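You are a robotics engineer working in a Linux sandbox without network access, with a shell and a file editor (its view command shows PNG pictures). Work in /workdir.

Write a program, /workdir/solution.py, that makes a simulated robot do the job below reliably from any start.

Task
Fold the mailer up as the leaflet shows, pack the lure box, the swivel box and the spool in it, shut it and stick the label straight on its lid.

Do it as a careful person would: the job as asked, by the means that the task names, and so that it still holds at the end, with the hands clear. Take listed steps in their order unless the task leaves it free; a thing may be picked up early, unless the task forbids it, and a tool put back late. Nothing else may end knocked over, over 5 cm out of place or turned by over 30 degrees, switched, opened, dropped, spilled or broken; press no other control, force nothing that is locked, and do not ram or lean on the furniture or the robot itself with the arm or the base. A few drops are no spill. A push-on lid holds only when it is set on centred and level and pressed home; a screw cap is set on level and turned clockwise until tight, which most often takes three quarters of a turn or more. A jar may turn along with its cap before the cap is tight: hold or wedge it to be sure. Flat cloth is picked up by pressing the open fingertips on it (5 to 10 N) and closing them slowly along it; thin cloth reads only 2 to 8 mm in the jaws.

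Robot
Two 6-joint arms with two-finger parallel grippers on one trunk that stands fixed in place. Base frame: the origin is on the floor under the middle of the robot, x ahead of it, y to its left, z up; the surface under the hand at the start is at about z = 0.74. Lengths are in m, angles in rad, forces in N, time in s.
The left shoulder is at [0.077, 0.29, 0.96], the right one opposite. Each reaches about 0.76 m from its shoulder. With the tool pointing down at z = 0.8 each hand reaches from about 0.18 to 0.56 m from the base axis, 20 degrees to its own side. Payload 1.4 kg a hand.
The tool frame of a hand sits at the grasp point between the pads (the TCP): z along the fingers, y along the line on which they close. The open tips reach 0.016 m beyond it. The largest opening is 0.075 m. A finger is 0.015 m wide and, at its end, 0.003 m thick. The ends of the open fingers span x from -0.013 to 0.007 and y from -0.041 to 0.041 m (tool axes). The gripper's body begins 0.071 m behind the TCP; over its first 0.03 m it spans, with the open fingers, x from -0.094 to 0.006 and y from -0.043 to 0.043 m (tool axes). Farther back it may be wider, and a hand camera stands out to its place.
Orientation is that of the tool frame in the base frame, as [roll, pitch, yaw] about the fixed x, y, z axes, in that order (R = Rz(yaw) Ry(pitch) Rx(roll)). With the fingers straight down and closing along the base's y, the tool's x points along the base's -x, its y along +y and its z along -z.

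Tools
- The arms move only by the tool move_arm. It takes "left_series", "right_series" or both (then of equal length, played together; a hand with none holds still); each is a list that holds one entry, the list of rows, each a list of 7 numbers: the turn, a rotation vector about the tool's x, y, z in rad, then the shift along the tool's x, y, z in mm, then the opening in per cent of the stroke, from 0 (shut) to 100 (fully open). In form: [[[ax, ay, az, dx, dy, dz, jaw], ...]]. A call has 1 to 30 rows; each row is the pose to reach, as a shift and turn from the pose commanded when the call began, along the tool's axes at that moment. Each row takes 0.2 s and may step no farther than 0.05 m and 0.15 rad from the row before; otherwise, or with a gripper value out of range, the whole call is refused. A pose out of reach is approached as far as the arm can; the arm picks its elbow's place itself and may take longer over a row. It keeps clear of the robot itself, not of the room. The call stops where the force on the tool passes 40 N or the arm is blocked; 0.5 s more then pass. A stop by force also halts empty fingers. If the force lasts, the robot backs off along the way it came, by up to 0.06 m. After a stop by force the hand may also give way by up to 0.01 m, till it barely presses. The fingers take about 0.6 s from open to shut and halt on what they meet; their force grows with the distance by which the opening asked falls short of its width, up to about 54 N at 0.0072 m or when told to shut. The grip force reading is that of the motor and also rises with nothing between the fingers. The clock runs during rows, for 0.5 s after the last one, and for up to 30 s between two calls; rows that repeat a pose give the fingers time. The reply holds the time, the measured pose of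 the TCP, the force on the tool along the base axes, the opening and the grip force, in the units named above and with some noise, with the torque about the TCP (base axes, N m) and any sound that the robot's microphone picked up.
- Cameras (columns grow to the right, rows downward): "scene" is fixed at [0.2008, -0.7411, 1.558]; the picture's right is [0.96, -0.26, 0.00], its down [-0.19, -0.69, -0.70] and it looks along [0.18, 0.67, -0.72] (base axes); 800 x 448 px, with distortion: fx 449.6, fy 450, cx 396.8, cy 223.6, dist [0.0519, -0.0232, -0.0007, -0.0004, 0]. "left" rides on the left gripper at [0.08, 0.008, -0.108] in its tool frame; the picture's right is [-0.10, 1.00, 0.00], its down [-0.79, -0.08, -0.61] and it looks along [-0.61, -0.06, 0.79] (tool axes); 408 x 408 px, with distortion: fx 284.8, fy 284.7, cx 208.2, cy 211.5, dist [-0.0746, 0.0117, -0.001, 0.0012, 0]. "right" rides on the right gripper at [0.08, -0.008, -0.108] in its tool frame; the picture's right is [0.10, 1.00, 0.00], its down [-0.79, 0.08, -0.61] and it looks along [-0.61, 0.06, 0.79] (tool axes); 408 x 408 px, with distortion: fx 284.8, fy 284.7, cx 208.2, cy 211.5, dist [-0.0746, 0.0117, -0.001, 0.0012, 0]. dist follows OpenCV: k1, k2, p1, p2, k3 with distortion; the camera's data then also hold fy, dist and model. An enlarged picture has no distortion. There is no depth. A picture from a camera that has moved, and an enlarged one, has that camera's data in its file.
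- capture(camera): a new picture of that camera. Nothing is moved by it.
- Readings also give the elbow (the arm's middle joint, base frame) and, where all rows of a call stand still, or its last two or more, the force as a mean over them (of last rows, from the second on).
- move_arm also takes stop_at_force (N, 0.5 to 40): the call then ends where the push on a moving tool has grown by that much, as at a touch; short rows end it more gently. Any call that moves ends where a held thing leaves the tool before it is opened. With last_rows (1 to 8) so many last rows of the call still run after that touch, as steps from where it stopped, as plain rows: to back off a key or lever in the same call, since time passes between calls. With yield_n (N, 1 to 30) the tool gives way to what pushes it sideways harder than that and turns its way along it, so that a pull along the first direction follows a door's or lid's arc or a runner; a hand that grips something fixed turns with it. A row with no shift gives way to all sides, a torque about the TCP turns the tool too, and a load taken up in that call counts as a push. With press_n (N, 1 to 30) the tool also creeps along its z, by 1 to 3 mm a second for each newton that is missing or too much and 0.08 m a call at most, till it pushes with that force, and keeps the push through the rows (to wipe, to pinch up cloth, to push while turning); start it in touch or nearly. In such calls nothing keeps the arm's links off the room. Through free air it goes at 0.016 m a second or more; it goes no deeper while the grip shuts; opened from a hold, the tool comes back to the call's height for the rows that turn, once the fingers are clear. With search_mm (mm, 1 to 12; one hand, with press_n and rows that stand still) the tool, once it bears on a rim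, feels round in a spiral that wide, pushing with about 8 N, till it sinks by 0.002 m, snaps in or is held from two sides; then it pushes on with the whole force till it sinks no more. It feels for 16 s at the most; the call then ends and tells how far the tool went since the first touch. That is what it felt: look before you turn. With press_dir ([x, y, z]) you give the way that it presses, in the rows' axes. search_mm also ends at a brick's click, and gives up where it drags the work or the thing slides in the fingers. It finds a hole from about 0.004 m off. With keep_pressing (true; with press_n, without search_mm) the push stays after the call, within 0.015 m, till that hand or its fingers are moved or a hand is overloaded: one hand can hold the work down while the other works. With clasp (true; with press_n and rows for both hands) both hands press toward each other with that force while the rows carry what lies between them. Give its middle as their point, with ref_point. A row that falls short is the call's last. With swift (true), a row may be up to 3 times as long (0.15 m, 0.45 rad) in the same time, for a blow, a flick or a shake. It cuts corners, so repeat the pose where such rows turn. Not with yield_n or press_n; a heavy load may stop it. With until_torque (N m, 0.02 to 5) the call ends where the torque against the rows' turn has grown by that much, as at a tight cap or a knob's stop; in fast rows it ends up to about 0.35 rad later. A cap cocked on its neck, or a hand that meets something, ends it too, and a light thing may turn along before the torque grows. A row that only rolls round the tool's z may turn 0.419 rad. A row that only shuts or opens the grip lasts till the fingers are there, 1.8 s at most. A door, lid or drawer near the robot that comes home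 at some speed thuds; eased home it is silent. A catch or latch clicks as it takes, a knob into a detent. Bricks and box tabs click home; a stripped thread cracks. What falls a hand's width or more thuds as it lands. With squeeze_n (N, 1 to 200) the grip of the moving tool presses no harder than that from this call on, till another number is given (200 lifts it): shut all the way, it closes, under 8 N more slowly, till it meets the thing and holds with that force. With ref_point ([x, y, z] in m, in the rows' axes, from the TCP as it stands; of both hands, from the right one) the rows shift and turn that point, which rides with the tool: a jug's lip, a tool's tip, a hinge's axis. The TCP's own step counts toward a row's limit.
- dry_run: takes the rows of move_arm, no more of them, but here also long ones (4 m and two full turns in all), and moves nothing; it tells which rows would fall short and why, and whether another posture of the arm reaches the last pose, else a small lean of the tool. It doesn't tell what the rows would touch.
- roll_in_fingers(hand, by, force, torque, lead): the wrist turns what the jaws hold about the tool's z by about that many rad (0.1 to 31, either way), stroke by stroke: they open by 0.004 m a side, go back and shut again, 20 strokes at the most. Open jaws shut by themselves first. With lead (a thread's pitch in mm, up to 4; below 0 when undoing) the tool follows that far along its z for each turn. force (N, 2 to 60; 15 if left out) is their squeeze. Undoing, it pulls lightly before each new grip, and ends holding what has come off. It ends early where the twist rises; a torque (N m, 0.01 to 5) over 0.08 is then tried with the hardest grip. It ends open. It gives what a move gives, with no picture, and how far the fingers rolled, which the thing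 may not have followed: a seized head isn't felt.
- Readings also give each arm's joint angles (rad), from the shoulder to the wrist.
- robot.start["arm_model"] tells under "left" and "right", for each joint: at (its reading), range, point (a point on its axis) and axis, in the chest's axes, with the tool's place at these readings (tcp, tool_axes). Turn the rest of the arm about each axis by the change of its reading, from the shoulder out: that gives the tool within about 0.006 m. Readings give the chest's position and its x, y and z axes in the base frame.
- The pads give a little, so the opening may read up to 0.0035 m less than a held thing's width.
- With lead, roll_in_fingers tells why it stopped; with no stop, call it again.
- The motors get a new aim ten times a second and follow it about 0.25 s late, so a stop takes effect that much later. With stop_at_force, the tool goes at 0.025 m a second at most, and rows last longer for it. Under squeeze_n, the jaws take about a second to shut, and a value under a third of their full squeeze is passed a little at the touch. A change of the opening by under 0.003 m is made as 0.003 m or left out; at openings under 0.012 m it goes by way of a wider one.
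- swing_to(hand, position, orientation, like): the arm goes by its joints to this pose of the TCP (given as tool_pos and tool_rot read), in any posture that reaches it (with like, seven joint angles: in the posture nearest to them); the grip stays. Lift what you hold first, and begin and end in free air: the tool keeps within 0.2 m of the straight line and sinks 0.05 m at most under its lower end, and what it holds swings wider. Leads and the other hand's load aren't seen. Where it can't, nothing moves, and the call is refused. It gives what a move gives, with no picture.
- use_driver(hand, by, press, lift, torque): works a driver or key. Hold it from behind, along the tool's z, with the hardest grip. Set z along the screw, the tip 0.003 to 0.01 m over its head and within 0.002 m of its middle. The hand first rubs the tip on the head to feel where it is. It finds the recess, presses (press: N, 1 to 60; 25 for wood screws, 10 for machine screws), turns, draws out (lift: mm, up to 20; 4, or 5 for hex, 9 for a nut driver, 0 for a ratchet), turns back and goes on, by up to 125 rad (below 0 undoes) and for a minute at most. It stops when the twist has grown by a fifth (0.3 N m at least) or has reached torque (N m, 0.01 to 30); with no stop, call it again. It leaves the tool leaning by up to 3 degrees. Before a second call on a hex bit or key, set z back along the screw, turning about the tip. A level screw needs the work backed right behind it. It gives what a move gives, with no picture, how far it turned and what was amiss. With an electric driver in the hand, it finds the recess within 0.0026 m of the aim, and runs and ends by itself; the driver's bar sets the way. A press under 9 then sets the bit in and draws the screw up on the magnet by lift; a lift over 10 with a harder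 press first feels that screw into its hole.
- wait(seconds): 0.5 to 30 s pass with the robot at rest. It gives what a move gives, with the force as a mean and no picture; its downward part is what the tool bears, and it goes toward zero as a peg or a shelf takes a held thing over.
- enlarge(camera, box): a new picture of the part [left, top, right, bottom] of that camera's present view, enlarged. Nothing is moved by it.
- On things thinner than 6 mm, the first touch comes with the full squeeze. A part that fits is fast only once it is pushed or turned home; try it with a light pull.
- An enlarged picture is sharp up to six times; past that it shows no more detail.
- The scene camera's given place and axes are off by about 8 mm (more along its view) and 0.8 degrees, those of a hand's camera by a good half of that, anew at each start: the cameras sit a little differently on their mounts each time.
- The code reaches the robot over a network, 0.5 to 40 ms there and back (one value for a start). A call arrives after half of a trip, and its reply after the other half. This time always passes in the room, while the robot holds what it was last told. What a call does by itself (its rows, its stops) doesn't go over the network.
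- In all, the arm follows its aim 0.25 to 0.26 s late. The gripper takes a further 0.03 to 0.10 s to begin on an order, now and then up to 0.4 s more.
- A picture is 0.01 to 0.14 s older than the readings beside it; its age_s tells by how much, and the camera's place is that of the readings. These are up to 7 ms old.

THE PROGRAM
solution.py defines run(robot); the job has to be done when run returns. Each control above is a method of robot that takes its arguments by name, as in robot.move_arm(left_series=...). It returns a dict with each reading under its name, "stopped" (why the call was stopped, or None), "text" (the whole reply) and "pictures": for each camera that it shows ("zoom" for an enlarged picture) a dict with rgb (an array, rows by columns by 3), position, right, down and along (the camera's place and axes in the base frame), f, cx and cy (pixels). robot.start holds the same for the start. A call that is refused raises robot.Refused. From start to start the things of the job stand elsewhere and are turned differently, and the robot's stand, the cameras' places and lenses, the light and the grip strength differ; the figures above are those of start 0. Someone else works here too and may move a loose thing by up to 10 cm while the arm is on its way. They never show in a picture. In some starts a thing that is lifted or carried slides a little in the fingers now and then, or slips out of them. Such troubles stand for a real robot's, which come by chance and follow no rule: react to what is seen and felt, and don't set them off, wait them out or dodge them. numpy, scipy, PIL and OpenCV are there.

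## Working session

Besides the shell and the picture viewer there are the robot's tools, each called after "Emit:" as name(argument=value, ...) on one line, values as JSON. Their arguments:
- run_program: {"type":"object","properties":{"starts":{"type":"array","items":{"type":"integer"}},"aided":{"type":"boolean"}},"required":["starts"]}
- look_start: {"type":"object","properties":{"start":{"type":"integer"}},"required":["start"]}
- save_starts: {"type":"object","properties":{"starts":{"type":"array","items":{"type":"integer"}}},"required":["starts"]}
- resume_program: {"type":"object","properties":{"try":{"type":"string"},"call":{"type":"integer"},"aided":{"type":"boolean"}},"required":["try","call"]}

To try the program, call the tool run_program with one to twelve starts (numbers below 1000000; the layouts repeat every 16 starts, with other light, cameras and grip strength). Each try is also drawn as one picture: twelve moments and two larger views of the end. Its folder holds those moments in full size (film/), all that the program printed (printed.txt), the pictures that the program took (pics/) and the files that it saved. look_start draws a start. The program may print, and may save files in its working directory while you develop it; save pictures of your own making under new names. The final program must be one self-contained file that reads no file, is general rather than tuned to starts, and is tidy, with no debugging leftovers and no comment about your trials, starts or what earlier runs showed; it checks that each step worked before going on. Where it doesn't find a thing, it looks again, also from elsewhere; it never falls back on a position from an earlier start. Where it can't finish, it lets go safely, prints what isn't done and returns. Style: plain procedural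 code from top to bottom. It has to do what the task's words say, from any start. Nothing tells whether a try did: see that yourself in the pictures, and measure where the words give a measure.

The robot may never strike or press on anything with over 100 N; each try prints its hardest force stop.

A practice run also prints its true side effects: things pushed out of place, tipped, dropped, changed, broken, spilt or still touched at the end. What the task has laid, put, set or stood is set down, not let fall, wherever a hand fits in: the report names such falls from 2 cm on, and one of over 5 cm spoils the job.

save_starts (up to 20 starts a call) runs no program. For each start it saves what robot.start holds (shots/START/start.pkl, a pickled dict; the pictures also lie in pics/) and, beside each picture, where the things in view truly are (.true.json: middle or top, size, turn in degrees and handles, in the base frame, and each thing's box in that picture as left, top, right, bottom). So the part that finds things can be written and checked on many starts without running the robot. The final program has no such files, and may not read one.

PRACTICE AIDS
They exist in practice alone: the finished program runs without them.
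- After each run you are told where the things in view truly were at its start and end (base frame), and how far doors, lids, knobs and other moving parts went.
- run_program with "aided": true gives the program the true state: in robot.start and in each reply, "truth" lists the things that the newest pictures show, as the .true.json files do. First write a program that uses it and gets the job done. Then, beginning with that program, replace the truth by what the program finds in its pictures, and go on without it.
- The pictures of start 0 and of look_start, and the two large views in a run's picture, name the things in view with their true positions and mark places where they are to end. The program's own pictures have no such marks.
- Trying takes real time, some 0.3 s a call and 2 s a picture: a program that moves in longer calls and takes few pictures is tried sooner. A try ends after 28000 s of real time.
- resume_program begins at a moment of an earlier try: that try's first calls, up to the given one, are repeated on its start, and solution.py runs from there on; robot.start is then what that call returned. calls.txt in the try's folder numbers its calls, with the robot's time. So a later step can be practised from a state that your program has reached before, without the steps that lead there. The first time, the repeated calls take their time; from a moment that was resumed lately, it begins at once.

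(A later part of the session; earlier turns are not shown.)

Emit:
run_program(starts=[141,142,143,144,145,146,147,148,149,150], aided=false)

```text
start 141: the program ran to its end; ended at 854 s after 409 calls; force stops 0; side effects: none; picture: runs/092_start141/film.png
truly, at the start (base frame, m): mailer middle [0.461, 0.057, 0.741], turned -154.0 degrees; lure box middle [0.36, 0.432, 0.748], turned -47.0 degrees; mailer inside top [0.462, 0.054, 0.743], turned -154.0 degrees; swivel box middle [0.325, 0.223, 0.748], turned -114.0 degrees; spool middle [0.622, 0.305, 0.748], turned -128.0 degrees; label middle [0.33, -0.387, 0.815], turned -100.0 degrees; mailer right back ear middle [0.397, -0.065, 0.741], turned to 0.0 degrees (shut 90.0, open 0.0); mailer right wall top middle [0.308, -0.017, 0.741], turned to 0.0 degrees (shut 90.0, open 0.0); mailer right inner wall middle [0.273, -0.034, 0.741], turned to 0.0 degrees (shut 90.0, open 0.0); mailer right outer wall middle [0.344, 0.0, 0.741], turned to -0.0 degrees (shut 90.0, open 0.0); mailer right lid wing middle [0.435, -0.138, 0.741], turned to 0.0 degrees (shut 90.0, open 0.0); mailer right front ear middle [0.325, 0.083, 0.741], turned to -0.0 degrees (shut 90.0, open 0.0); mailer back wall middle [0.497, -0.018, 0.741], turned to -0.0 degrees (shut 90.0, open 0.0); mailer front wall middle [0.424, 0.133, 0.741], turned to -0.0 degrees (shut 90.0, open 0.0); mailer lid middle [0.533, -0.092, 0.741], turned to -0.0 degrees (shut 90.0, open 0.0); mailer left front ear middle [0.524, 0.18, 0.741], turned to -0.0 degrees (shut 90.0, open 0.0)
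truly, at the end (base frame, m): label middle [0.458, -0.008, 0.814], turned -67.0 degrees; label feeder middle [0.379, -0.396, 0.777], turned -100.0 degrees; mailer left wall top middle [0.421, 0.091, 0.815], turned to 81.7 degrees (shut 90.0, open 0.0); mailer left outer wall middle [0.42, 0.094, 0.778], turned to 89.7 degrees (shut 90.0, open 0.0); mailer right front ear middle [0.46, -0.087, 0.777], turned to 89.4 degrees (shut 90.0, open 0.0); mailer right wall top middle [0.486, -0.078, 0.814], turned to 91.2 degrees (shut 90.0, open 0.0); mailer left lid wing middle [0.427, 0.083, 0.786], turned to 91.6 degrees (shut 90.0, open 0.0); mailer right outer wall middle [0.487, -0.081, 0.778], turned to 89.6 degrees (shut 90.0, open 0.0); mailer right inner wall middle [0.484, -0.074, 0.779], turned to 88.2 degrees (shut 90.0, open 0.0); mailer right lid wing middle [0.486, -0.069, 0.786], turned to 90.2 degrees (shut 90.0, open 0.0); mailer front wall middle [0.409, -0.011, 0.778], turned to 89.3 degrees (shut 90.0, open 0.0); mailer tuck flap middle [0.412, -0.01, 0.777], turned to 88.2 degrees (shut 90.0, open 0.0); mailer lid middle [0.454, 0.006, 0.812], turned to 91.5 degrees (shut 90.0, open 0.0); mailer back wall middle [0.497, 0.023, 0.778], turned to 91.0 degrees (shut 90.0, open 0.0)
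truly, parts that move: mailer right back ear turns from 90 (shut) to 0 (open) degrees: 0 at the start, -0.2 to 126.5 on the way, 89.4 at the end; mailer right wall top turns from 90 (shut) to 0 (open) degrees: 0 at the start, 0 to 91.7 on the way, 91.2 at the end; mailer right inner wall turns from 90 (shut) to 0 (open) degrees: 0 at the start, 0 to 111.6 on the way, 88.2 at the end; mailer right outer wall turns from 90 (shut) to 0 (open) degrees: -0 at the start, -0 to 90.2 on the way, 89.6 at the end; mailer right lid wing turns from 90 (shut) to 0 (open) degrees: 0 at the start, 0 to 164.3 on the way, 90.2 at the end; mailer right front ear turns from 90 (shut) to 0 (open) degrees: -0 at the start, -0 to 166.4 on the way, 89.4 at the end; mailer back wall turns from 90 (shut) to 0 (open) degrees: -0 at the start, -0 to 91.1 on the way, 91 at the end; mailer front wall turns from 90 (shut) to 0 (open) degrees: -0 at the start, -0.3 to 91.1 on the way, 89.3 at the end

start 142: the program ran to its end; ended at 935 s after 487 calls; force stops 0; side effects: none; picture: runs/092_start142/film.png
truly, at the start (base frame, m): mailer middle [0.412, -0.145, 0.741], turned -86.0 degrees; lure box middle [0.366, 0.184, 0.748], turned 83.0 degrees; mailer inside top [0.416, -0.144, 0.743], turned -86.0 degrees; swivel box middle [0.439, 0.241, 0.748], turned -79.0 degrees; spool middle [0.565, 0.107, 0.748], turned 86.0 degrees; label middle [0.408, -0.506, 0.815], turned -80.0 degrees; mailer left inner wall middle [0.397, 0.063, 0.741], turned to 0.0 degrees (shut 90.0, open 0.0); mailer left wall top middle [0.4, 0.025, 0.741], turned to 0.0 degrees (shut 90.0, open 0.0); mailer left front ear middle [0.322, -0.04, 0.741], turned to -0.0 degrees (shut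 90.0, open 0.0); mailer left outer wall middle [0.403, -0.015, 0.741], turned to -0.0 degrees (shut 90.0, open 0.0); mailer front wall middle [0.329, -0.151, 0.741], turned to -0.0 degrees (shut 90.0, open 0.0); mailer right front ear middle [0.338, -0.261, 0.741], turned to -0.0 degrees (shut 90.0, open 0.0); mailer left back ear middle [0.487, -0.028, 0.741], turned to 0.0 degrees (shut 90.0, open 0.0); mailer right outer wall middle [0.421, -0.274, 0.741], turned to -0.0 degrees (shut 90.0, open 0.0); mailer right wall top middle [0.424, -0.314, 0.741], turned to 0.0 degrees (shut 90.0, open 0.0); mailer back wall middle [0.496, -0.139, 0.741], turned to -0.0 degrees (shut 90.0, open 0.0)
truly, at the end (base frame, m): label middle [0.442, -0.051, 0.815], turned -77.0 degrees; mailer right wall top middle [0.456, -0.117, 0.814], turned to 90.9 degrees (shut 90.0, open 0.0); label feeder middle [0.457, -0.498, 0.777], turned -80.0 degrees; mailer right front ear middle [0.43, -0.122, 0.777], turned to 89.4 degrees (shut 90.0, open 0.0); mailer right outer wall middle [0.457, -0.12, 0.778], turned to 89.6 degrees (shut 90.0, open 0.0); mailer right inner wall middle [0.455, -0.113, 0.779], turned to 88.5 degrees (shut 90.0, open 0.0); mailer right lid wing middle [0.457, -0.108, 0.786], turned to 90.7 degrees (shut 90.0, open 0.0); mailer left wall top middle [0.418, 0.06, 0.815], turned to 80.6 degrees (shut 90.0, open 0.0); mailer front wall middle [0.39, -0.039, 0.778], turned to 89.3 degrees (shut 90.0, open 0.0); mailer tuck flap middle [0.393, -0.038, 0.777], turned to 88.2 degrees (shut 90.0, open 0.0); mailer left outer wall middle [0.417, 0.063, 0.778], turned to 89.7 degrees (shut 90.0, open 0.0); mailer lid middle [0.437, -0.028, 0.812], turned to 91.5 degrees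 (shut 90.0, open 0.0); mailer left lid wing middle [0.422, 0.053, 0.786], turned to 89.2 degrees (shut 90.0, open 0.0); mailer back wall middle [0.483, -0.018, 0.778], turned to 91.0 degrees (shut 90.0, open 0.0)
truly, parts that move: mailer left inner wall turns from 90 (shut) to 0 (open) degrees: 0 at the start, 0 to 111 on the way, 98.8 at the end; mailer left wall top turns from 90 (shut) to 0 (open) degrees: 0 at the start, 0 to 92 on the way, 80.6 at the end; mailer left front ear turns from 90 (shut) to 0 (open) degrees: -0 at the start, -0 to 167.8 on the way, 89.4 at the end; mailer left outer wall turns from 90 (shut) to 0 (open) degrees: -0 at the start, -0.1 to 90 on the way, 89.7 at the end; mailer front wall turns from 90 (shut) to 0 (open) degrees: -0 at the start, -0.3 to 91 on the way, 89.3 at the end; mailer right front ear turns from 90 (shut) to 0 (open) degrees: -0 at the start, -0 to 164.6 on the way, 89.4 at the end; mailer left back ear turns from 90 (shut) to 0 (open) degrees: 0 at the start, -0.2 to 123 on the way, 89.4 at the end; mailer right outer wall turns from 90 (shut) to 0 (open) degrees: -0 at the start, -0 to 90.3 on the way, 89.6 at the end

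start 143: the program ran to its end; ended at 870 s after 414 calls; force stops 0; side effects: none; picture: runs/092_start143/film.png
truly, at the start (base frame, m): mailer middle [0.375, -0.062, 0.741], turned -99.0 degrees; lure box middle [0.56, 0.316, 0.748], turned 125.0 degrees; mailer inside top [0.379, -0.063, 0.743], turned -99.0 degrees; swivel box middle [0.45, 0.324, 0.748], turned 16.0 degrees; spool middle [0.543, 0.095, 0.748], turned 102.0 degrees; label middle [0.34, -0.455, 0.815], turned -110.0 degrees; mailer right front ear middle [0.277, -0.159, 0.741], turned to -0.0 degrees (shut 90.0, open 0.0); mailer right outer wall middle [0.355, -0.19, 0.741], turned to -0.0 degrees (shut 90.0, open 0.0); mailer left inner wall middle [0.408, 0.144, 0.741], turned to 0.0 degrees (shut 90.0, open 0.0); mailer right wall top middle [0.349, -0.23, 0.741], turned to 0.0 degrees (shut 90.0, open 0.0); mailer left wall top middle [0.402, 0.106, 0.741], turned to 0.0 degrees (shut 90.0, open 0.0); mailer front wall middle [0.293, -0.049, 0.741], turned to -0.0 degrees (shut 90.0, open 0.0); mailer right inner wall middle [0.343, -0.268, 0.741], turned to 0.0 degrees (shut 90.0, open 0.0); mailer left outer wall middle [0.396, 0.066, 0.741], turned to -0.0 degrees (shut 90.0, open 0.0); mailer left front ear middle [0.311, 0.06, 0.741], turned to -0.0 degrees (shut 90.0, open 0.0); mailer right back ear middle [0.439, -0.184, 0.741], turned to 0.0 degrees (shut 90.0, open 0.0)
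truly, at the end (base frame, m): label middle [0.495, 0.014, 0.815], turned -57.0 degrees; label feeder middle [0.387, -0.472, 0.777], turned -110.0 degrees; mailer left wall top middle [0.437, 0.104, 0.815], turned to 81.8 degrees (shut 90.0, open 0.0); mailer left outer wall middle [0.436, 0.106, 0.778], turned to 89.7 degrees (shut 90.0, open 0.0); mailer left lid wing middle [0.444, 0.098, 0.787], turned to 89.6 degrees (shut 90.0, open 0.0); mailer right front ear middle [0.51, -0.063, 0.777], turned to 89.4 degrees (shut 90.0, open 0.0); mailer right wall top middle [0.533, -0.049, 0.815], turned to 89.7 degrees (shut 90.0, open 0.0); mailer front wall middle [0.445, 0.002, 0.778], turned to 89.3 degrees (shut 90.0, open 0.0); mailer lid middle [0.485, 0.027, 0.813], turned to 90.9 degrees (shut 90.0, open 0.0); mailer tuck flap middle [0.447, 0.003, 0.778], turned to 88.7 degrees (shut 90.0, open 0.0); mailer right outer wall middle [0.535, -0.052, 0.778], turned to 89.6 degrees (shut 90.0, open 0.0); mailer right inner wall middle [0.531, -0.046, 0.779], turned to 89.7 degrees (shut 90.0, open 0.0); mailer right lid wing middle [0.531, -0.04, 0.787], turned to 91.7 degrees (shut 90.0, open 0.0); mailer back wall middle [0.525, 0.052, 0.778], turned to 91.0 degrees (shut 90.0, open 0.0)
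truly, parts that move: mailer right front ear turns from 90 (shut) to 0 (open) degrees: -0 at the start, -0 to 166.6 on the way, 89.4 at the end; mailer right outer wall turns from 90 (shut) to 0 (open) degrees: -0 at the start, -0 to 90.3 on the way, 89.6 at the end; mailer left inner wall turns from 90 (shut) to 0 (open) degrees: 0 at the start, 0 to 109.1 on the way, 97.6 at the end; mailer right wall top turns from 90 (shut) to 0 (open) degrees: 0 at the start, 0 to 92.2 on the way, 89.7 at the end; mailer left wall top turns from 90 (shut) to 0 (open) degrees: 0 at the start, 0 to 92.3 on the way, 81.8 at the end; mailer front wall turns from 90 (shut) to 0 (open) degrees: -0 at the start, -0.2 to 91 on the way, 89.3 at the end; mailer right inner wall turns from 90 (shut) to 0 (open) degrees: 0 at the start, 0 to 108.6 on the way, 89.7 at the end; mailer left outer wall turns from 90 (shut) to 0 (open) degrees: -0 at the start, -0.1 to 89.9 on the way, 89.7 at the end

start 144: the program ran to its end; ended at 971 s after 467 calls; force stops 2, the hardest at 40 N; side effects: none; picture: runs/092_start144/film.png
truly, at the start (base frame, m): mailer middle [0.403, -0.021, 0.741], turned -100.0 degrees; lure box middle [0.64, 0.154, 0.748], turned 14.0 degrees; mailer inside top [0.407, -0.022, 0.743], turned -100.0 degrees; swivel box middle [0.357, 0.381, 0.748], turned -87.0 degrees; spool middle [0.608, 0.283, 0.748], turned -90.0 degrees; label middle [0.443, -0.424, 0.815], turned -69.0 degrees; mailer right front ear middle [0.303, -0.116, 0.741], turned to -0.0 degrees (shut 90.0, open 0.0); mailer right outer wall middle [0.381, -0.149, 0.741], turned to -0.0 degrees (shut 90.0, open 0.0); mailer right wall top middle [0.374, -0.188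, 0.741], turned to 0.0 degrees (shut 90.0, open 0.0); mailer front wall middle [0.32, -0.007, 0.741], turned to -0.0 degrees (shut 90.0, open 0.0); mailer right inner wall middle [0.368, -0.227, 0.741], turned to 0.0 degrees (shut 90.0, open 0.0); mailer right back ear middle [0.465, -0.144, 0.741], turned to 0.0 degrees (shut 90.0, open 0.0); mailer left inner wall middle [0.438, 0.185, 0.741], turned to 0.0 degrees (shut 90.0, open 0.0); mailer left front ear middle [0.34, 0.102, 0.741], turned to -0.0 degrees (shut 90.0, open 0.0); mailer left wall top middle [0.432, 0.147, 0.741], turned to 0.0 degrees (shut 90.0, open 0.0); mailer left outer wall middle [0.425, 0.107, 0.741], turned to -0.0 degrees (shut 90.0, open 0.0)
truly, at the end (base frame, m): label middle [0.484, 0.029, 0.815], turned -61.0 degrees; label feeder middle [0.49, -0.406, 0.777], turned -69.0 degrees; mailer left wall top middle [0.435, 0.123, 0.815], turned to 80.1 degrees (shut 90.0, open 0.0); mailer left outer wall middle [0.434, 0.126, 0.778], turned to 89.7 degrees (shut 90.0, open 0.0); mailer left inner wall middle [0.437, 0.119, 0.78], turned to 99.2 degrees (shut 90.0, open 0.0); mailer left lid wing middle [0.442, 0.116, 0.787], turned to 90.8 degrees (shut 90.0, open 0.0); mailer lid middle [0.478, 0.043, 0.813], turned to 90.9 degrees (shut 90.0, open 0.0); mailer tuck flap middle [0.439, 0.022, 0.778], turned to 88.7 degrees (shut 90.0, open 0.0); mailer front wall middle [0.436, 0.021, 0.778], turned to 89.3 degrees (shut 90.0, open 0.0); mailer right front ear middle [0.497, -0.049, 0.777], turned to 89.4 degrees (shut 90.0, open 0.0); mailer right wall top middle [0.521, -0.036, 0.815], turned to 90.3 degrees (shut 90.0, open 0.0); mailer back wall middle [0.519, 0.066, 0.778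], turned to 91.0 degrees (shut 90.0, open 0.0); mailer right outer wall middle [0.523, -0.039, 0.778], turned to 89.6 degrees (shut 90.0, open 0.0); mailer right inner wall middle [0.519, -0.033, 0.779], turned to 89.1 degrees (shut 90.0, open 0.0); mailer right lid wing middle [0.519, -0.027, 0.787], turned to 90.8 degrees (shut 90.0, open 0.0)
truly, parts that move: mailer right front ear turns from 90 (shut) to 0 (open) degrees: -0 at the start, -0 to 166.9 on the way, 89.4 at the end; mailer right outer wall turns from 90 (shut) to 0 (open) degrees: -0 at the start, -0 to 90.3 on the way, 89.6 at the end; mailer right wall top turns from 90 (shut) to 0 (open) degrees: 0 at the start, 0 to 90.4 on the way, 90.3 at the end; mailer front wall turns from 90 (shut) to 0 (open) degrees: -0 at the start, -0.1 to 90.9 on the way, 89.3 at the end; mailer right inner wall turns from 90 (shut) to 0 (open) degrees: 0 at the start, 0 to 111.2 on the way, 89.1 at the end; mailer right back ear turns from 90 (shut) to 0 (open) degrees: 0 at the start, -1.2 to 126.6 on the way, 89.4 at the end; mailer left inner wall turns from 90 (shut) to 0 (open) degrees: 0 at the start, 0 to 111.4 on the way, 99.2 at the end; mailer left front ear turns from 90 (shut) to 0 (open) degrees: -0 at the start, -0 to 166.9 on the way, 89.4 at the end

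start 145: the program ran to its end; ended at 904 s after 458 calls; force stops 0; side effects: none; picture: runs/092_start145/film.png
truly, at the start (base frame, m): mailer middle [0.478, -0.111, 0.741], turned -173.0 degrees; lure box middle [0.569, 0.213, 0.748], turned 32.0 degrees; mailer inside top [0.479, -0.115, 0.743], turned -173.0 degrees; swivel box middle [0.404, 0.155, 0.748], turned 34.0 degrees; spool middle [0.563, 0.09, 0.748], turned -62.0 degrees; label middle [0.341, -0.488, 0.815], turned -94.0 degrees; mailer right back ear middle [0.378, -0.205, 0.741], turned to 0.0 degrees (shut 90.0, open 0.0); mailer right wall top middle [0.31, -0.13, 0.741], turned to 0.0 degrees (shut 90.0, open 0.0); mailer right outer wall middle [0.349, -0.126, 0.741], turned to -0.0 degrees (shut 90.0, open 0.0); mailer right inner wall middle [0.271, -0.135, 0.741], turned to 0.0 degrees (shut 90.0, open 0.0); mailer right lid wing middle [0.39, -0.287, 0.741], turned to 0.0 degrees (shut 90.0, open 0.0); mailer right front ear middle [0.359, -0.042, 0.741], turned to -0.0 degrees (shut 90.0, open 0.0); mailer back wall middle [0.488, -0.194, 0.741], turned to -0.0 degrees (shut 90.0, open 0.0); mailer front wall middle [0.469, -0.028, 0.741], turned to -0.0 degrees (shut 90.0, open 0.0); mailer lid middle [0.497, -0.276, 0.741], turned to -0.0 degrees (shut 90.0, open 0.0); mailer tuck flap middle [0.507, -0.354, 0.741], turned to -0.0 degrees (shut 90.0, open 0.0)
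truly, at the end (base frame, m): mailer middle [0.418, -0.035, 0.741], turned -77.0 degrees; label middle [0.422, -0.053, 0.815], turned -77.0 degrees; label feeder middle [0.391, -0.492, 0.777], turned -94.0 degrees; mailer right wall top middle [0.437, -0.123, 0.814], turned to 90.4 degrees (shut 90.0, open 0.0); mailer right front ear middle [0.411, -0.129, 0.777], turned to 89.4 degrees (shut 90.0, open 0.0); mailer right outer wall middle [0.438, -0.127, 0.778], turned to 89.6 degrees (shut 90.0, open 0.0); mailer right lid wing middle [0.438, -0.114, 0.787], turned to 91.1 degrees (shut 90.0, open 0.0); mailer right inner wall middle [0.436, -0.12, 0.779], turned to 89.1 degrees (shut 90.0, open 0.0); mailer left wall top middle [0.398, 0.053, 0.815], turned to 81.6 degrees (shut 90.0, open 0.0); mailer front wall middle [0.371, -0.046, 0.778], turned to 89.3 degrees (shut 90.0, open 0.0); mailer tuck flap middle [0.374, -0.045, 0.779], turned to 88.9 degrees (shut 90.0, open 0.0); mailer left outer wall middle [0.397, 0.056, 0.778], turned to 89.7 degrees (shut 90.0, open 0.0); mailer lid middle [0.418, -0.035, 0.813], turned to 90.8 degrees (shut 90.0, open 0.0); mailer left inner wall middle [0.399, 0.049, 0.78], turned to 97.7 degrees (shut 90.0, open 0.0); mailer left lid wing middle [0.403, 0.046, 0.787], turned to 89.3 degrees (shut 90.0, open 0.0); mailer back wall middle [0.463, -0.025, 0.778], turned to 91.0 degrees (shut 90.0, open 0.0)
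truly, parts that move: mailer right back ear turns from 90 (shut) to 0 (open) degrees: 0 at the start, 0 to 127.2 on the way, 89.4 at the end; mailer right wall top turns from 90 (shut) to 0 (open) degrees: 0 at the start, 0 to 90.8 on the way, 90.4 at the end; mailer right outer wall turns from 90 (shut) to 0 (open) degrees: -0 at the start, -0 to 90.3 on the way, 89.6 at the end; mailer right inner wall turns from 90 (shut) to 0 (open) degrees: 0 at the start, 0 to 108.4 on the way, 89.1 at the end; mailer right lid wing turns from 90 (shut) to 0 (open) degrees: 0 at the start, 0 to 164.5 on the way, 91.1 at the end; mailer right front ear turns from 90 (shut) to 0 (open) degrees: -0 at the start, -0 to 166.1 on the way, 89.4 at the end; mailer back wall turns from 90 (shut) to 0 (open) degrees: -0 at the start, -0 to 91.1 on the way, 91 at the end; mailer front wall turns from 90 (shut) to 0 (open) degrees: -0 at the start, -0.1 to 91 on the way, 89.3 at the end

start 146: the program ran to its end; ended at 559 s after 282 calls; force stops 0; side effects: none; picture: runs/092_start146/film.png
truly, at the start (base frame, m): mailer middle [0.468, -0.023, 0.741], turned -80.0 degrees; lure box middle [0.467, 0.388, 0.748], turned -25.0 degrees; mailer inside top [0.472, -0.022, 0.743], turned -80.0 degrees; swivel box middle [0.696, 0.338, 0.748], turned -46.0 degrees; spool middle [0.581, 0.271, 0.748], turned 166.0 degrees; label middle [0.647, -0.343, 0.815], turned -63.0 degrees; mailer front wall middle [0.386, -0.037, 0.741], turned to -0.0 degrees (shut 90.0, open 0.0); mailer left front ear middle [0.368, 0.072, 0.741], turned to -0.0 degrees (shut 90.0, open 0.0); mailer right front ear middle [0.406, -0.146, 0.741], turned to -0.0 degrees (shut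 90.0, open 0.0); mailer left outer wall middle [0.446, 0.105, 0.741], turned to -0.0 degrees (shut 90.0, open 0.0); mailer right outer wall middle [0.49, -0.151, 0.741], turned to -0.0 degrees (shut 90.0, open 0.0); mailer left wall top middle [0.439, 0.144, 0.741], turned to 0.0 degrees (shut 90.0, open 0.0); mailer right wall top middle [0.497, -0.19, 0.741], turned to 0.0 degrees (shut 90.0, open 0.0); mailer back wall middle [0.551, -0.009, 0.741], turned to -0.0 degrees (shut 90.0, open 0.0); mailer left inner wall middle [0.432, 0.183, 0.741], turned to 0.0 degrees (shut 90.0, open 0.0); mailer right inner wall middle [0.504, -0.229, 0.741], turned to 0.0 degrees (shut 90.0, open 0.0)
truly, at the end (base frame, m): mailer middle [0.528, 0.086, 0.789], turned -56.0 degrees; lure box middle [0.467, 0.388, 0.748], turned -25.0 degrees; mailer inside top [0.529, 0.087, 0.785], turned -56.0 degrees; swivel box middle [0.466, 0.081, 0.748], turned 33.0 degrees; spool middle [0.616, 0.434, 0.748], turned 104.0 degrees; label middle [0.647, -0.343, 0.815], turned -63.0 degrees; mailer left outer wall middle [0.506, 0.184, 0.789], turned to 89.7 degrees (shut 90.0, open 0.0); mailer left lid wing middle [0.565, 0.241, 0.746], turned to 0.3 degrees (shut 90.0, open 0.0); mailer front wall middle [0.558, 0.106, 0.836], turned to 90.3 degrees (shut 90.0, open 0.0)
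truly, parts that move: mailer front wall turns from 90 (shut) to 0 (open) degrees: -0 at the start, -1.7 to 91.1 on the way, 90.3 at the end; mailer left front ear turns from 90 (shut) to 0 (open) degrees: -0 at the start, -0 to 167.9 on the way, 89.4 at the end; mailer right front ear turns from 90 (shut) to 0 (open) degrees: -0 at the start, -0 to 167 on the way, 89.4 at the end; mailer left outer wall turns from 90 (shut) to 0 (open) degrees: -0 at the start, -0 to 89.9 on the way, 89.7 at the end; mailer right outer wall turns from 90 (shut) to 0 (open) degrees: -0 at the start, -0 to 90 on the way, 89.7 at the end; mailer left wall top turns from 90 (shut) to 0 (open) degrees: 0 at the start, 0 to 91.2 on the way, 83.3 at the end; mailer right wall top turns from 90 (shut) to 0 (open) degrees: 0 at the start, 0 to 94.9 on the way, 83.2 at the end; mailer back wall turns from 90 (shut) to 0 (open) degrees: -0 at the start, -0 to 90.3 on the way, 89.9 at the end
Gave up: the mailer does not look as it should. Not done: pack the lure box, the swivel box and the spool; fold the lid's right wing; fold the lid's left wing; shut the lid; stick the label on; see that the lid is still shut.

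start 147: the program ran to its end; ended at 959 s after 480 calls; force stops 0; side effects: none; picture: runs/092_start147/film.png
truly, at the start (base frame, m): mailer middle [0.52, -0.037, 0.741], turned 140.0 degrees; lure box middle [0.631, 0.274, 0.748], turned -120.0 degrees; mailer inside top [0.518, -0.04, 0.743], turned 140.0 degrees; swivel box middle [0.541, 0.171, 0.748], turned -83.0 degrees; spool middle [0.429, 0.295, 0.748], turned 16.0 degrees; label middle [0.536, -0.369, 0.815], turned -104.0 degrees; mailer right lid wing middle [0.331, -0.092, 0.741], turned to 0.0 degrees (shut 90.0, open 0.0); mailer right back ear middle [0.382, -0.028, 0.741], turned to 0.0 degrees (shut 90.0, open 0.0); mailer lid middle [0.412, -0.164, 0.741], turned to -0.0 degrees (shut 90.0, open 0.0); mailer tuck flap middle [0.361, -0.224, 0.741], turned to -0.0 degrees (shut 90.0, open 0.0); mailer back wall middle [0.466, -0.101, 0.741], turned to -0.0 degrees (shut 90.0, open 0.0); mailer right outer wall middle [0.421, 0.047, 0.741], turned to -0.0 degrees (shut 90.0, open 0.0); mailer right wall top middle [0.391, 0.073, 0.741], turned to 0.0 degrees (shut 90.0, open 0.0); mailer right inner wall middle [0.361, 0.098, 0.741], turned to 0.0 degrees (shut 90.0, open 0.0); mailer left lid wing middle [0.496, -0.233, 0.741], turned to 0.0 degrees (shut 90.0, open 0.0); mailer left back ear middle [0.551, -0.172, 0.741], turned to 0.0 degrees (shut 90.0, open 0.0)
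truly, at the end (base frame, m): label middle [0.459, 0.019, 0.814], turned -61.0 degrees; mailer left wall top middle [0.409, 0.113, 0.815], turned to 82.0 degrees (shut 90.0, open 0.0); mailer left outer wall middle [0.407, 0.116, 0.778], turned to 89.7 degrees (shut 90.0, open 0.0); mailer left inner wall middle [0.411, 0.11, 0.78], turned to 97.3 degrees (shut 90.0, open 0.0); mailer left lid wing middle [0.415, 0.108, 0.786], turned to 90.1 degrees (shut 90.0, open 0.0); label feeder middle [0.585, -0.38, 0.777], turned -104.0 degrees; mailer lid middle [0.452, 0.035, 0.813], turned to 91.4 degrees (shut 90.0, open 0.0); mailer right front ear middle [0.472, -0.058, 0.777], turned to 89.4 degrees (shut 90.0, open 0.0); mailer right wall top middle [0.496, -0.045, 0.815], turned to 90.2 degrees (shut 90.0, open 0.0); mailer front wall middle [0.41, 0.011, 0.778], turned to 89.3 degrees (shut 90.0, open 0.0); mailer tuck flap middle [0.413, 0.013, 0.778], turned to 88.3 degrees (shut 90.0, open 0.0); mailer back wall middle [0.493, 0.057, 0.778], turned to 91.0 degrees (shut 90.0, open 0.0); mailer right outer wall middle [0.497, -0.048, 0.778], turned to 89.6 degrees (shut 90.0, open 0.0); mailer right inner wall middle [0.494, -0.041, 0.779], turned to 89.3 degrees (shut 90.0, open 0.0); mailer right lid wing middle [0.494, -0.036, 0.786], turned to 91.1 degrees (shut 90.0, open 0.0)
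truly, parts that move: mailer right lid wing turns from 90 (shut) to 0 (open) degrees: 0 at the start, 0 to 164.5 on the way, 91.1 at the end; mailer right back ear turns from 90 (shut) to 0 (open) degrees: 0 at the start, -0.6 to 124 on the way, 89.4 at the end; mailer lid turns from 90 (shut) to 0 (open) degrees: -0 at the start, -0.1 to 91.5 on the way, 91.4 at the end; mailer tuck flap turns from 90 (shut) to 0 (open) degrees: -0 at the start, -1.6 to 127.8 on the way, 88.3 at the end; mailer back wall turns from 90 (shut) to 0 (open) degrees: -0 at the start, -0 to 91.1 on the way, 91 at the end; mailer right outer wall turns from 90 (shut) to 0 (open) degrees: -0 at the start, -0 to 90.3 on the way, 89.6 at the end; mailer right wall top turns from 90 (shut) to 0 (open) degrees: 0 at the start, -0.1 to 91.7 on the way, 90.2 at the end; mailer right inner wall turns from 90 (shut) to 0 (open) degrees: 0 at the start, -0.1 to 110.5 on the way, 89.3 at the end

start 148: the program ran to its end; ended at 872 s after 417 calls; force stops 0; side effects: none; picture: runs/092_start148/film.png
truly, at the start (base frame, m): mailer middle [0.404, -0.016, 0.741], turned -53.0 degrees; lure box middle [0.395, 0.323, 0.748], turned 23.0 degrees; mailer inside top [0.407, -0.014, 0.743], turned -53.0 degrees; swivel box middle [0.53, 0.267, 0.748], turned -169.0 degrees; spool middle [0.555, 0.473, 0.748], turned -144.0 degrees; label middle [0.421, -0.354, 0.815], turned -108.0 degrees; label feeder middle [0.469, -0.369, 0.777], turned -108.0 degrees; mailer left inner wall middle [0.279, 0.151, 0.741], turned to -0.0 degrees (shut 90.0, open 0.0); mailer left wall top middle [0.302, 0.12, 0.741], turned to -0.0 degrees (shut 90.0, open 0.0); mailer left back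 ear middle [0.404, 0.122, 0.741], turned to 0.0 degrees (shut 90.0, open 0.0); mailer left outer wall middle [0.326, 0.088, 0.741], turned to -0.0 degrees (shut 90.0, open 0.0); mailer left lid wing middle [0.471, 0.169, 0.741], turned to 0.0 degrees (shut 90.0, open 0.0); mailer left front ear middle [0.272, 0.023, 0.741], turned to -0.0 degrees (shut 90.0, open 0.0); mailer right front ear middle [0.405, -0.154, 0.741], turned to -0.0 degrees (shut 90.0, open 0.0); mailer back wall middle [0.472, 0.034, 0.741], turned to -0.0 degrees (shut 90.0, open 0.0); mailer lid middle [0.538, 0.084, 0.741], turned to -0.0 degrees (shut 90.0, open 0.0)
truly, at the end (base frame, m): label middle [0.489, 0.012, 0.815], turned -55.0 degrees; label feeder middle [0.469, -0.369, 0.777], turned -108.0 degrees; mailer left wall top middle [0.432, 0.096, 0.815], turned to 80.3 degrees (shut 90.0, open 0.0); mailer left outer wall middle [0.43, 0.099, 0.778], turned to 89.7 degrees (shut 90.0, open 0.0); mailer left inner wall middle [0.434, 0.093, 0.78], turned to 99.1 degrees (shut 90.0, open 0.0); mailer left lid wing middle [0.439, 0.091, 0.787], turned to 89.6 degrees (shut 90.0, open 0.0); mailer right front ear middle [0.51, -0.069, 0.777], turned to 89.4 degrees (shut 90.0, open 0.0); mailer lid middle [0.483, 0.021, 0.813], turned to 90.5 degrees (shut 90.0, open 0.0); mailer right wall top middle [0.533, -0.054, 0.814], turned to 90.9 degrees (shut 90.0, open 0.0); mailer front wall middle [0.443, -0.005, 0.778], turned to 89.3 degrees (shut 90.0, open 0.0); mailer tuck flap middle [0.445, -0.004, 0.779], turned to 89.1 degrees (shut 90.0, open 0.0); mailer back wall middle [0.521, 0.047, 0.778], turned to 91.0 degrees (shut 90.0, open 0.0); mailer right outer wall middle [0.534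, -0.056, 0.778], turned to 89.6 degrees (shut 90.0, open 0.0); mailer right lid wing middle [0.53, -0.045, 0.787], turned to 90.7 degrees (shut 90.0, open 0.0); mailer right inner wall middle [0.53, -0.051, 0.779], turned to 88.6 degrees (shut 90.0, open 0.0)
truly, parts that move: mailer left inner wall turns from 90 (shut) to 0 (open) degrees: -0 at the start, -0 to 111.5 on the way, 99.1 at the end; mailer left wall top turns from 90 (shut) to 0 (open) degrees: -0 at the start, -0 to 91.4 on the way, 80.3 at the end; mailer left back ear turns from 90 (shut) to 0 (open) degrees: 0 at the start, 0 to 126.7 on the way, 89.4 at the end; mailer left outer wall turns from 90 (shut) to 0 (open) degrees: -0 at the start, -0 to 90 on the way, 89.7 at the end; mailer left lid wing turns from 90 (shut) to 0 (open) degrees: 0 at the start, 0 to 162.9 on the way, 89.6 at the end; mailer left front ear turns from 90 (shut) to 0 (open) degrees: -0 at the start, -0 to 165.8 on the way, 89.4 at the end; mailer right front ear turns from 90 (shut) to 0 (open) degrees: -0 at the start, -0 to 165.2 on the way, 89.4 at the end; mailer back wall turns from 90 (shut) to 0 (open) degrees: -0 at the start, -0 to 91.1 on the way, 91 at the end

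start 149: the program ran to its end; ended at 856 s after 410 calls; force stops 0; side effects: none; picture: runs/092_start149/film.png
truly, at the start (base frame, m): mailer middle [0.428, -0.165, 0.741], turned -49.0 degrees; lure box middle [0.413, 0.133, 0.748], turned -22.0 degrees; mailer inside top [0.431, -0.163, 0.743], turned -49.0 degrees; swivel box middle [0.598, 0.122, 0.748], turned 15.0 degrees; spool middle [0.527, 0.292, 0.748], turned 44.0 degrees; label middle [0.396, -0.541, 0.815], turned -66.0 degrees; mailer front wall middle [0.365, -0.22, 0.741], turned to -0.0 degrees (shut 90.0, open 0.0); mailer left front ear middle [0.294, -0.135, 0.741], turned to -0.0 degrees (shut 90.0, open 0.0); mailer left inner wall middle [0.293, -0.007, 0.741], turned to 0.0 degrees (shut 90.0, open 0.0); mailer left outer wall middle [0.344, -0.066, 0.741], turned to -0.0 degrees (shut 90.0, open 0.0); mailer right front ear middle [0.438, -0.303, 0.741], turned to -0.0 degrees (shut 90.0, open 0.0); mailer left wall top middle [0.318, -0.036, 0.741], turned to 0.0 degrees (shut 90.0, open 0.0); mailer left back ear middle [0.419, -0.027, 0.741], turned to 0.0 degrees (shut 90.0, open 0.0); mailer back wall middle [0.492, -0.11, 0.741], turned to -0.0 degrees (shut 90.0, open 0.0); mailer right outer wall middle [0.513, -0.264, 0.741], turned to -0.0 degrees (shut 90.0, open 0.0); mailer left lid wing middle [0.483, 0.024, 0.741], turned to 0.0 degrees (shut 90.0, open 0.0)
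truly, at the end (base frame, m): label middle [0.469, -0.034, 0.815], turned -63.0 degrees; label feeder middle [0.441, -0.52, 0.777], turned -66.0 degrees; mailer left wall top middle [0.419, 0.061, 0.815], turned to 80.9 degrees (shut 90.0, open 0.0); mailer left outer wall middle [0.417, 0.064, 0.778], turned to 89.7 degrees (shut 90.0, open 0.0); mailer left inner wall middle [0.421, 0.058, 0.78], turned to 98.5 degrees (shut 90.0, open 0.0); mailer left lid wing middle [0.425, 0.056, 0.786], turned to 89.3 degrees (shut 90.0, open 0.0); mailer right front ear middle [0.476, -0.112, 0.777], turned to 89.4 degrees (shut 90.0, open 0.0); mailer right wall top middle [0.5, -0.1, 0.814], turned to 91.0 degrees (shut 90.0, open 0.0); mailer front wall middle [0.417, -0.041, 0.778], turned to 89.3 degrees (shut 90.0, open 0.0); mailer tuck flap middle [0.42, -0.039, 0.777], turned to 88.2 degrees (shut 90.0, open 0.0); mailer right outer wall middle [0.502, -0.103, 0.778], turned to 89.6 degrees (shut 90.0, open 0.0); mailer right inner wall middle [0.499, -0.096, 0.779], turned to 88.4 degrees (shut 90.0, open 0.0); mailer right lid wing middle [0.499, -0.09, 0.786], turned to 91.2 degrees (shut 90.0, open 0.0); mailer lid middle [0.46, -0.019, 0.812], turned to 91.5 degrees (shut 90.0, open 0.0); mailer back wall middle [0.501, 0.002, 0.778], turned to 91.0 degrees (shut 90.0, open 0.0)
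truly, parts that move: mailer front wall turns from 90 (shut) to 0 (open) degrees: -0 at the start, -0.2 to 91.1 on the way, 89.3 at the end; mailer left front ear turns from 90 (shut) to 0 (open) degrees: -0 at the start, -0 to 167.2 on the way, 89.4 at the end; mailer left inner wall turns from 90 (shut) to 0 (open) degrees: 0 at the start, 0 to 107.7 on the way, 98.5 at the end; mailer left outer wall turns from 90 (shut) to 0 (open) degrees: -0 at the start, -0 to 89.9 on the way, 89.7 at the end; mailer right front ear turns from 90 (shut) to 0 (open) degrees: -0 at the start, -0 to 166.9 on the way, 89.4 at the end; mailer left wall top turns from 90 (shut) to 0 (open) degrees: 0 at the start, 0 to 91.5 on the way, 80.9 at the end; mailer left back ear turns from 90 (shut) to 0 (open) degrees: 0 at the start, 0 to 123.5 on the way, 89.4 at the end; mailer back wall turns from 90 (shut) to 0 (open) degrees: -0 at the start, -0 to 91.1 on the way, 91 at the end

start 150: the program ran to its end; ended at 892 s after 443 calls; force stops 0; side effects: none; picture: runs/092_start150/film.png
truly, at the start (base frame, m): mailer middle [0.448, -0.03, 0.741], turned -126.0 degrees; lure box middle [0.419, 0.305, 0.748], turned 179.0 degrees; mailer inside top [0.451, -0.032, 0.743], turned -126.0 degrees; swivel box middle [0.424, 0.408, 0.748], turned 73.0 degrees; spool middle [0.461, 0.22, 0.748], turned 60.0 degrees; label middle [0.357, -0.345, 0.815], turned -123.0 degrees; mailer right front ear middle [0.316, -0.071, 0.741], turned to -0.0 degrees (shut 90.0, open 0.0); mailer right outer wall middle [0.371, -0.135, 0.741], turned to -0.0 degrees (shut 90.0, open 0.0); mailer right wall top middle [0.348, -0.167, 0.741], turned to 0.0 degrees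 (shut 90.0, open 0.0); mailer right inner wall middle [0.325, -0.199, 0.741], turned to 0.0 degrees (shut 90.0, open 0.0); mailer front wall middle [0.38, 0.019, 0.741], turned to -0.0 degrees (shut 90.0, open 0.0); mailer right back ear middle [0.449, -0.168, 0.741], turned to 0.0 degrees (shut 90.0, open 0.0); mailer back wall middle [0.516, -0.079, 0.741], turned to -0.0 degrees (shut 90.0, open 0.0); mailer right lid wing middle [0.518, -0.214, 0.741], turned to 0.0 degrees (shut 90.0, open 0.0); mailer left front ear middle [0.446, 0.108, 0.741], turned to -0.0 degrees (shut 90.0, open 0.0); label feeder middle [0.399, -0.372, 0.777], turned -123.0 degrees
truly, at the end (base frame, m): label middle [0.481, 0.019, 0.814], turned -60.0 degrees; label feeder middle [0.399, -0.372, 0.777], turned -123.0 degrees; mailer left wall top middle [0.423, 0.118, 0.815], turned to 81.4 degrees (shut 90.0, open 0.0); mailer left outer wall middle [0.421, 0.121, 0.778], turned to 89.7 degrees (shut 90.0, open 0.0); mailer left lid wing middle [0.43, 0.112, 0.786], turned to 91.7 degrees (shut 90.0, open 0.0); mailer right front ear middle [0.485, -0.053, 0.777], turned to 89.4 degrees (shut 90.0, open 0.0); mailer lid middle [0.466, 0.039, 0.812], turned to 91.5 degrees (shut 90.0, open 0.0); mailer right wall top middle [0.508, -0.041, 0.815], turned to 90.0 degrees (shut 90.0, open 0.0); mailer front wall middle [0.423, 0.016, 0.778], turned to 89.3 degrees (shut 90.0, open 0.0); mailer tuck flap middle [0.426, 0.017, 0.777], turned to 88.2 degrees (shut 90.0, open 0.0); mailer right outer wall middle [0.51, -0.044, 0.778], turned to 89.6 degrees (shut 90.0, open 0.0); mailer right inner wall middle [0.507, -0.037, 0.779], turned to 89.5 degrees (shut 90.0, open 0.0); mailer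 right lid wing middle [0.507, -0.032, 0.786], turned to 91.0 degrees (shut 90.0, open 0.0); mailer back wall middle [0.507, 0.061, 0.778], turned to 91.0 degrees (shut 90.0, open 0.0)
truly, parts that move: mailer right front ear turns from 90 (shut) to 0 (open) degrees: -0 at the start, -0 to 166.6 on the way, 89.4 at the end; mailer right outer wall turns from 90 (shut) to 0 (open) degrees: -0 at the start, -0 to 90.3 on the way, 89.6 at the end; mailer right wall top turns from 90 (shut) to 0 (open) degrees: 0 at the start, 0 to 90.9 on the way, 90 at the end; mailer right inner wall turns from 90 (shut) to 0 (open) degrees: 0 at the start, 0 to 109.5 on the way, 89.5 at the end; mailer front wall turns from 90 (shut) to 0 (open) degrees: -0 at the start, -0.2 to 91.1 on the way, 89.3 at the end; mailer right back ear turns from 90 (shut) to 0 (open) degrees: 0 at the start, -0.6 to 127.2 on the way, 89.4 at the end; mailer back wall turns from 90 (shut) to 0 (open) degrees: -0 at the start, -0 to 91.1 on the way, 91 at the end; mailer right lid wing turns from 90 (shut) to 0 (open) degrees: 0 at the start, 0 to 164.5 on the way, 91 at the end
```

```bash
cd /workdir && cmp solution.py v/solution_092.py && cmp solution.py runs/092_start141/solution.py; ls runs/092_start146 runs/092_start146/film; ls runs/092_start146/pics | grep -v json | tr '\n' ' '; echo; sed -n '215,282p' runs/092_start146/calls.txt | tr '\n' ';'; cat runs/092_start14*/printed.txt runs/092_start150/printed.txt; sed -n '/^def fold_up/,/^# ---/p' solution.py
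```

```text
runs/092_start146:
calls.txt
film
film.png
pics
printed.txt
solution.py

runs/092_start146/film:
00_0s.png
01_24s.png
02_53s.png
03_83s.png
04_108s.png
05_144s.png
06_188s.png
07_235s.png
08_298s.png
09_374s.png
10_462s.png
11_559s.png
000_left.png 000_right.png 000_scene.png 004_left.png 006_left.png 009_left.png 011_left.png 013_left.png 016_right.png 018_right.png 021_right.png 023_right.png 025_right.png 028_left.png 030_left.png 033_left.png 037_right.png 040_right.png 042_right.png 051_left.png 065_left.png 069_right.png 082_right.png 096_left.png 107_left.png 120_right.png 136_right.png 151_left.png 166_left.png 184_left.png 198_right.png 215_right.png 223_right.png 231_right.png 241_left.png 246_left.png 258_left.png 261_left.png 275_left.png 277_left.png 279_left.png 282_left.png 296_left.png 298_left.png 300_left.png 302_left.png 304_left.png 312_left.png 315_left.png 317_left.png 319_left.png 
215 446.9 s move_arm;216 448.6 s move_arm;217 450.0 s move_arm;218 451.9 s move_arm;219 451.9 s capture;220 452.1 s dry_run;221 453.4 s move_arm;222 453.4 s capture;223 455.0 s move_arm;224 457.1 s move_arm;225 458.3 s move_arm;226 461.0 s move_arm;227 462.1 s move_arm;228 465.0 s move_arm;229 465.8 s swing_to;230 466.5 s swing_to;231 467.4 s move_arm;232 469.6 s move_arm;233 470.5 s move_arm;234 475.1 s move_arm;235 475.1 s capture;236 477.9 s move_arm;237 477.9 s capture;238 482.6 s move_arm;239 482.7 s capture;240 482.8 s dry_run;241 483.9 s move_arm;242 484.0 s capture;243 485.5 s move_arm;244 487.7 s move_arm;245 488.6 s move_arm;246 491.6 s move_arm;247 492.7 s move_arm;248 499.3 s move_arm;249 504.6 s move_arm;250 506.4 s move_arm;251 508.7 s move_arm;252 511.8 s move_arm;253 515.4 s move_arm;254 515.4 s capture;255 518.0 s move_arm;256 518.0 s capture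;257 520.4 s move_arm;258 520.4 s capture;259 524.6 s move_arm;260 524.6 s capture;261 527.6 s move_arm;262 527.6 s capture;263 529.4 s move_arm;264 530.4 s move_arm;265 531.9 s move_arm;266 534.6 s move_arm;267 536.2 s move_arm;268 536.9 s move_arm;269 540.1 s move_arm;270 540.1 s capture;271 542.6 s move_arm;272 542.7 s capture;273 546.9 s move_arm;274 546.9 s capture;275 549.9 s move_arm;276 549.9 s capture;277 551.8 s move_arm;278 552.7 s move_arm;279 554.2 s move_arm;280 557.0 s move_arm;281 558.5 s move_arm;282 559.2 s move_arm;Gave up: the mailer does not look as it should. Not done: pack the lure box, the swivel box and the spool; fold the lid's right wing; fold the lid's left wing; shut the lid; stick the label on; see that the lid is still shut.
def fold_up():
    tip_up_front()
    take_front_wall('left', S['angles']['back'], S['angles']['back'])
    stand_aside('right')
    go('left', wall_pinch('left', S['wall']), push=-6 * UP, step=0.008, rest=1)
    S['tipped'], S['angles']['back'] = False, 30
    turn_front_wall('left', 82)
    present_to('right', ear_poses, taking_poses)
    fold_ears('right')
    hand_over('right')
    present_to('left', ear_poses, side_poses, taking_poses)
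    fold_ears('left')
    turn_front_wall('right', 90)
    fold_side('left')
    look('left', 'back')
    hand_over('left')
    present_to('right', side_poses, back_poses)
    fold_side('right')
    wall, = look('right', 'back')
    for _ in range(3):
        raise_back_wall('right', wall)
        S['angles'].update({'back': 88, ('wing', 1): 20, ('back ear', -1): 90, ('back ear', 1): 90})
        wall, _ = look('right', 'back', ('wing', 1))
        if wall > 83:
            travel('right', aside('right'), parked('right'))
            shift_mailer('left', packing_poses(), (-76, -66, -56), packing_cost)
            release_front_wall('left')
            return
    raise Failed('the back wall does not stand')


# ---------------------------------------------------------------- packing
```

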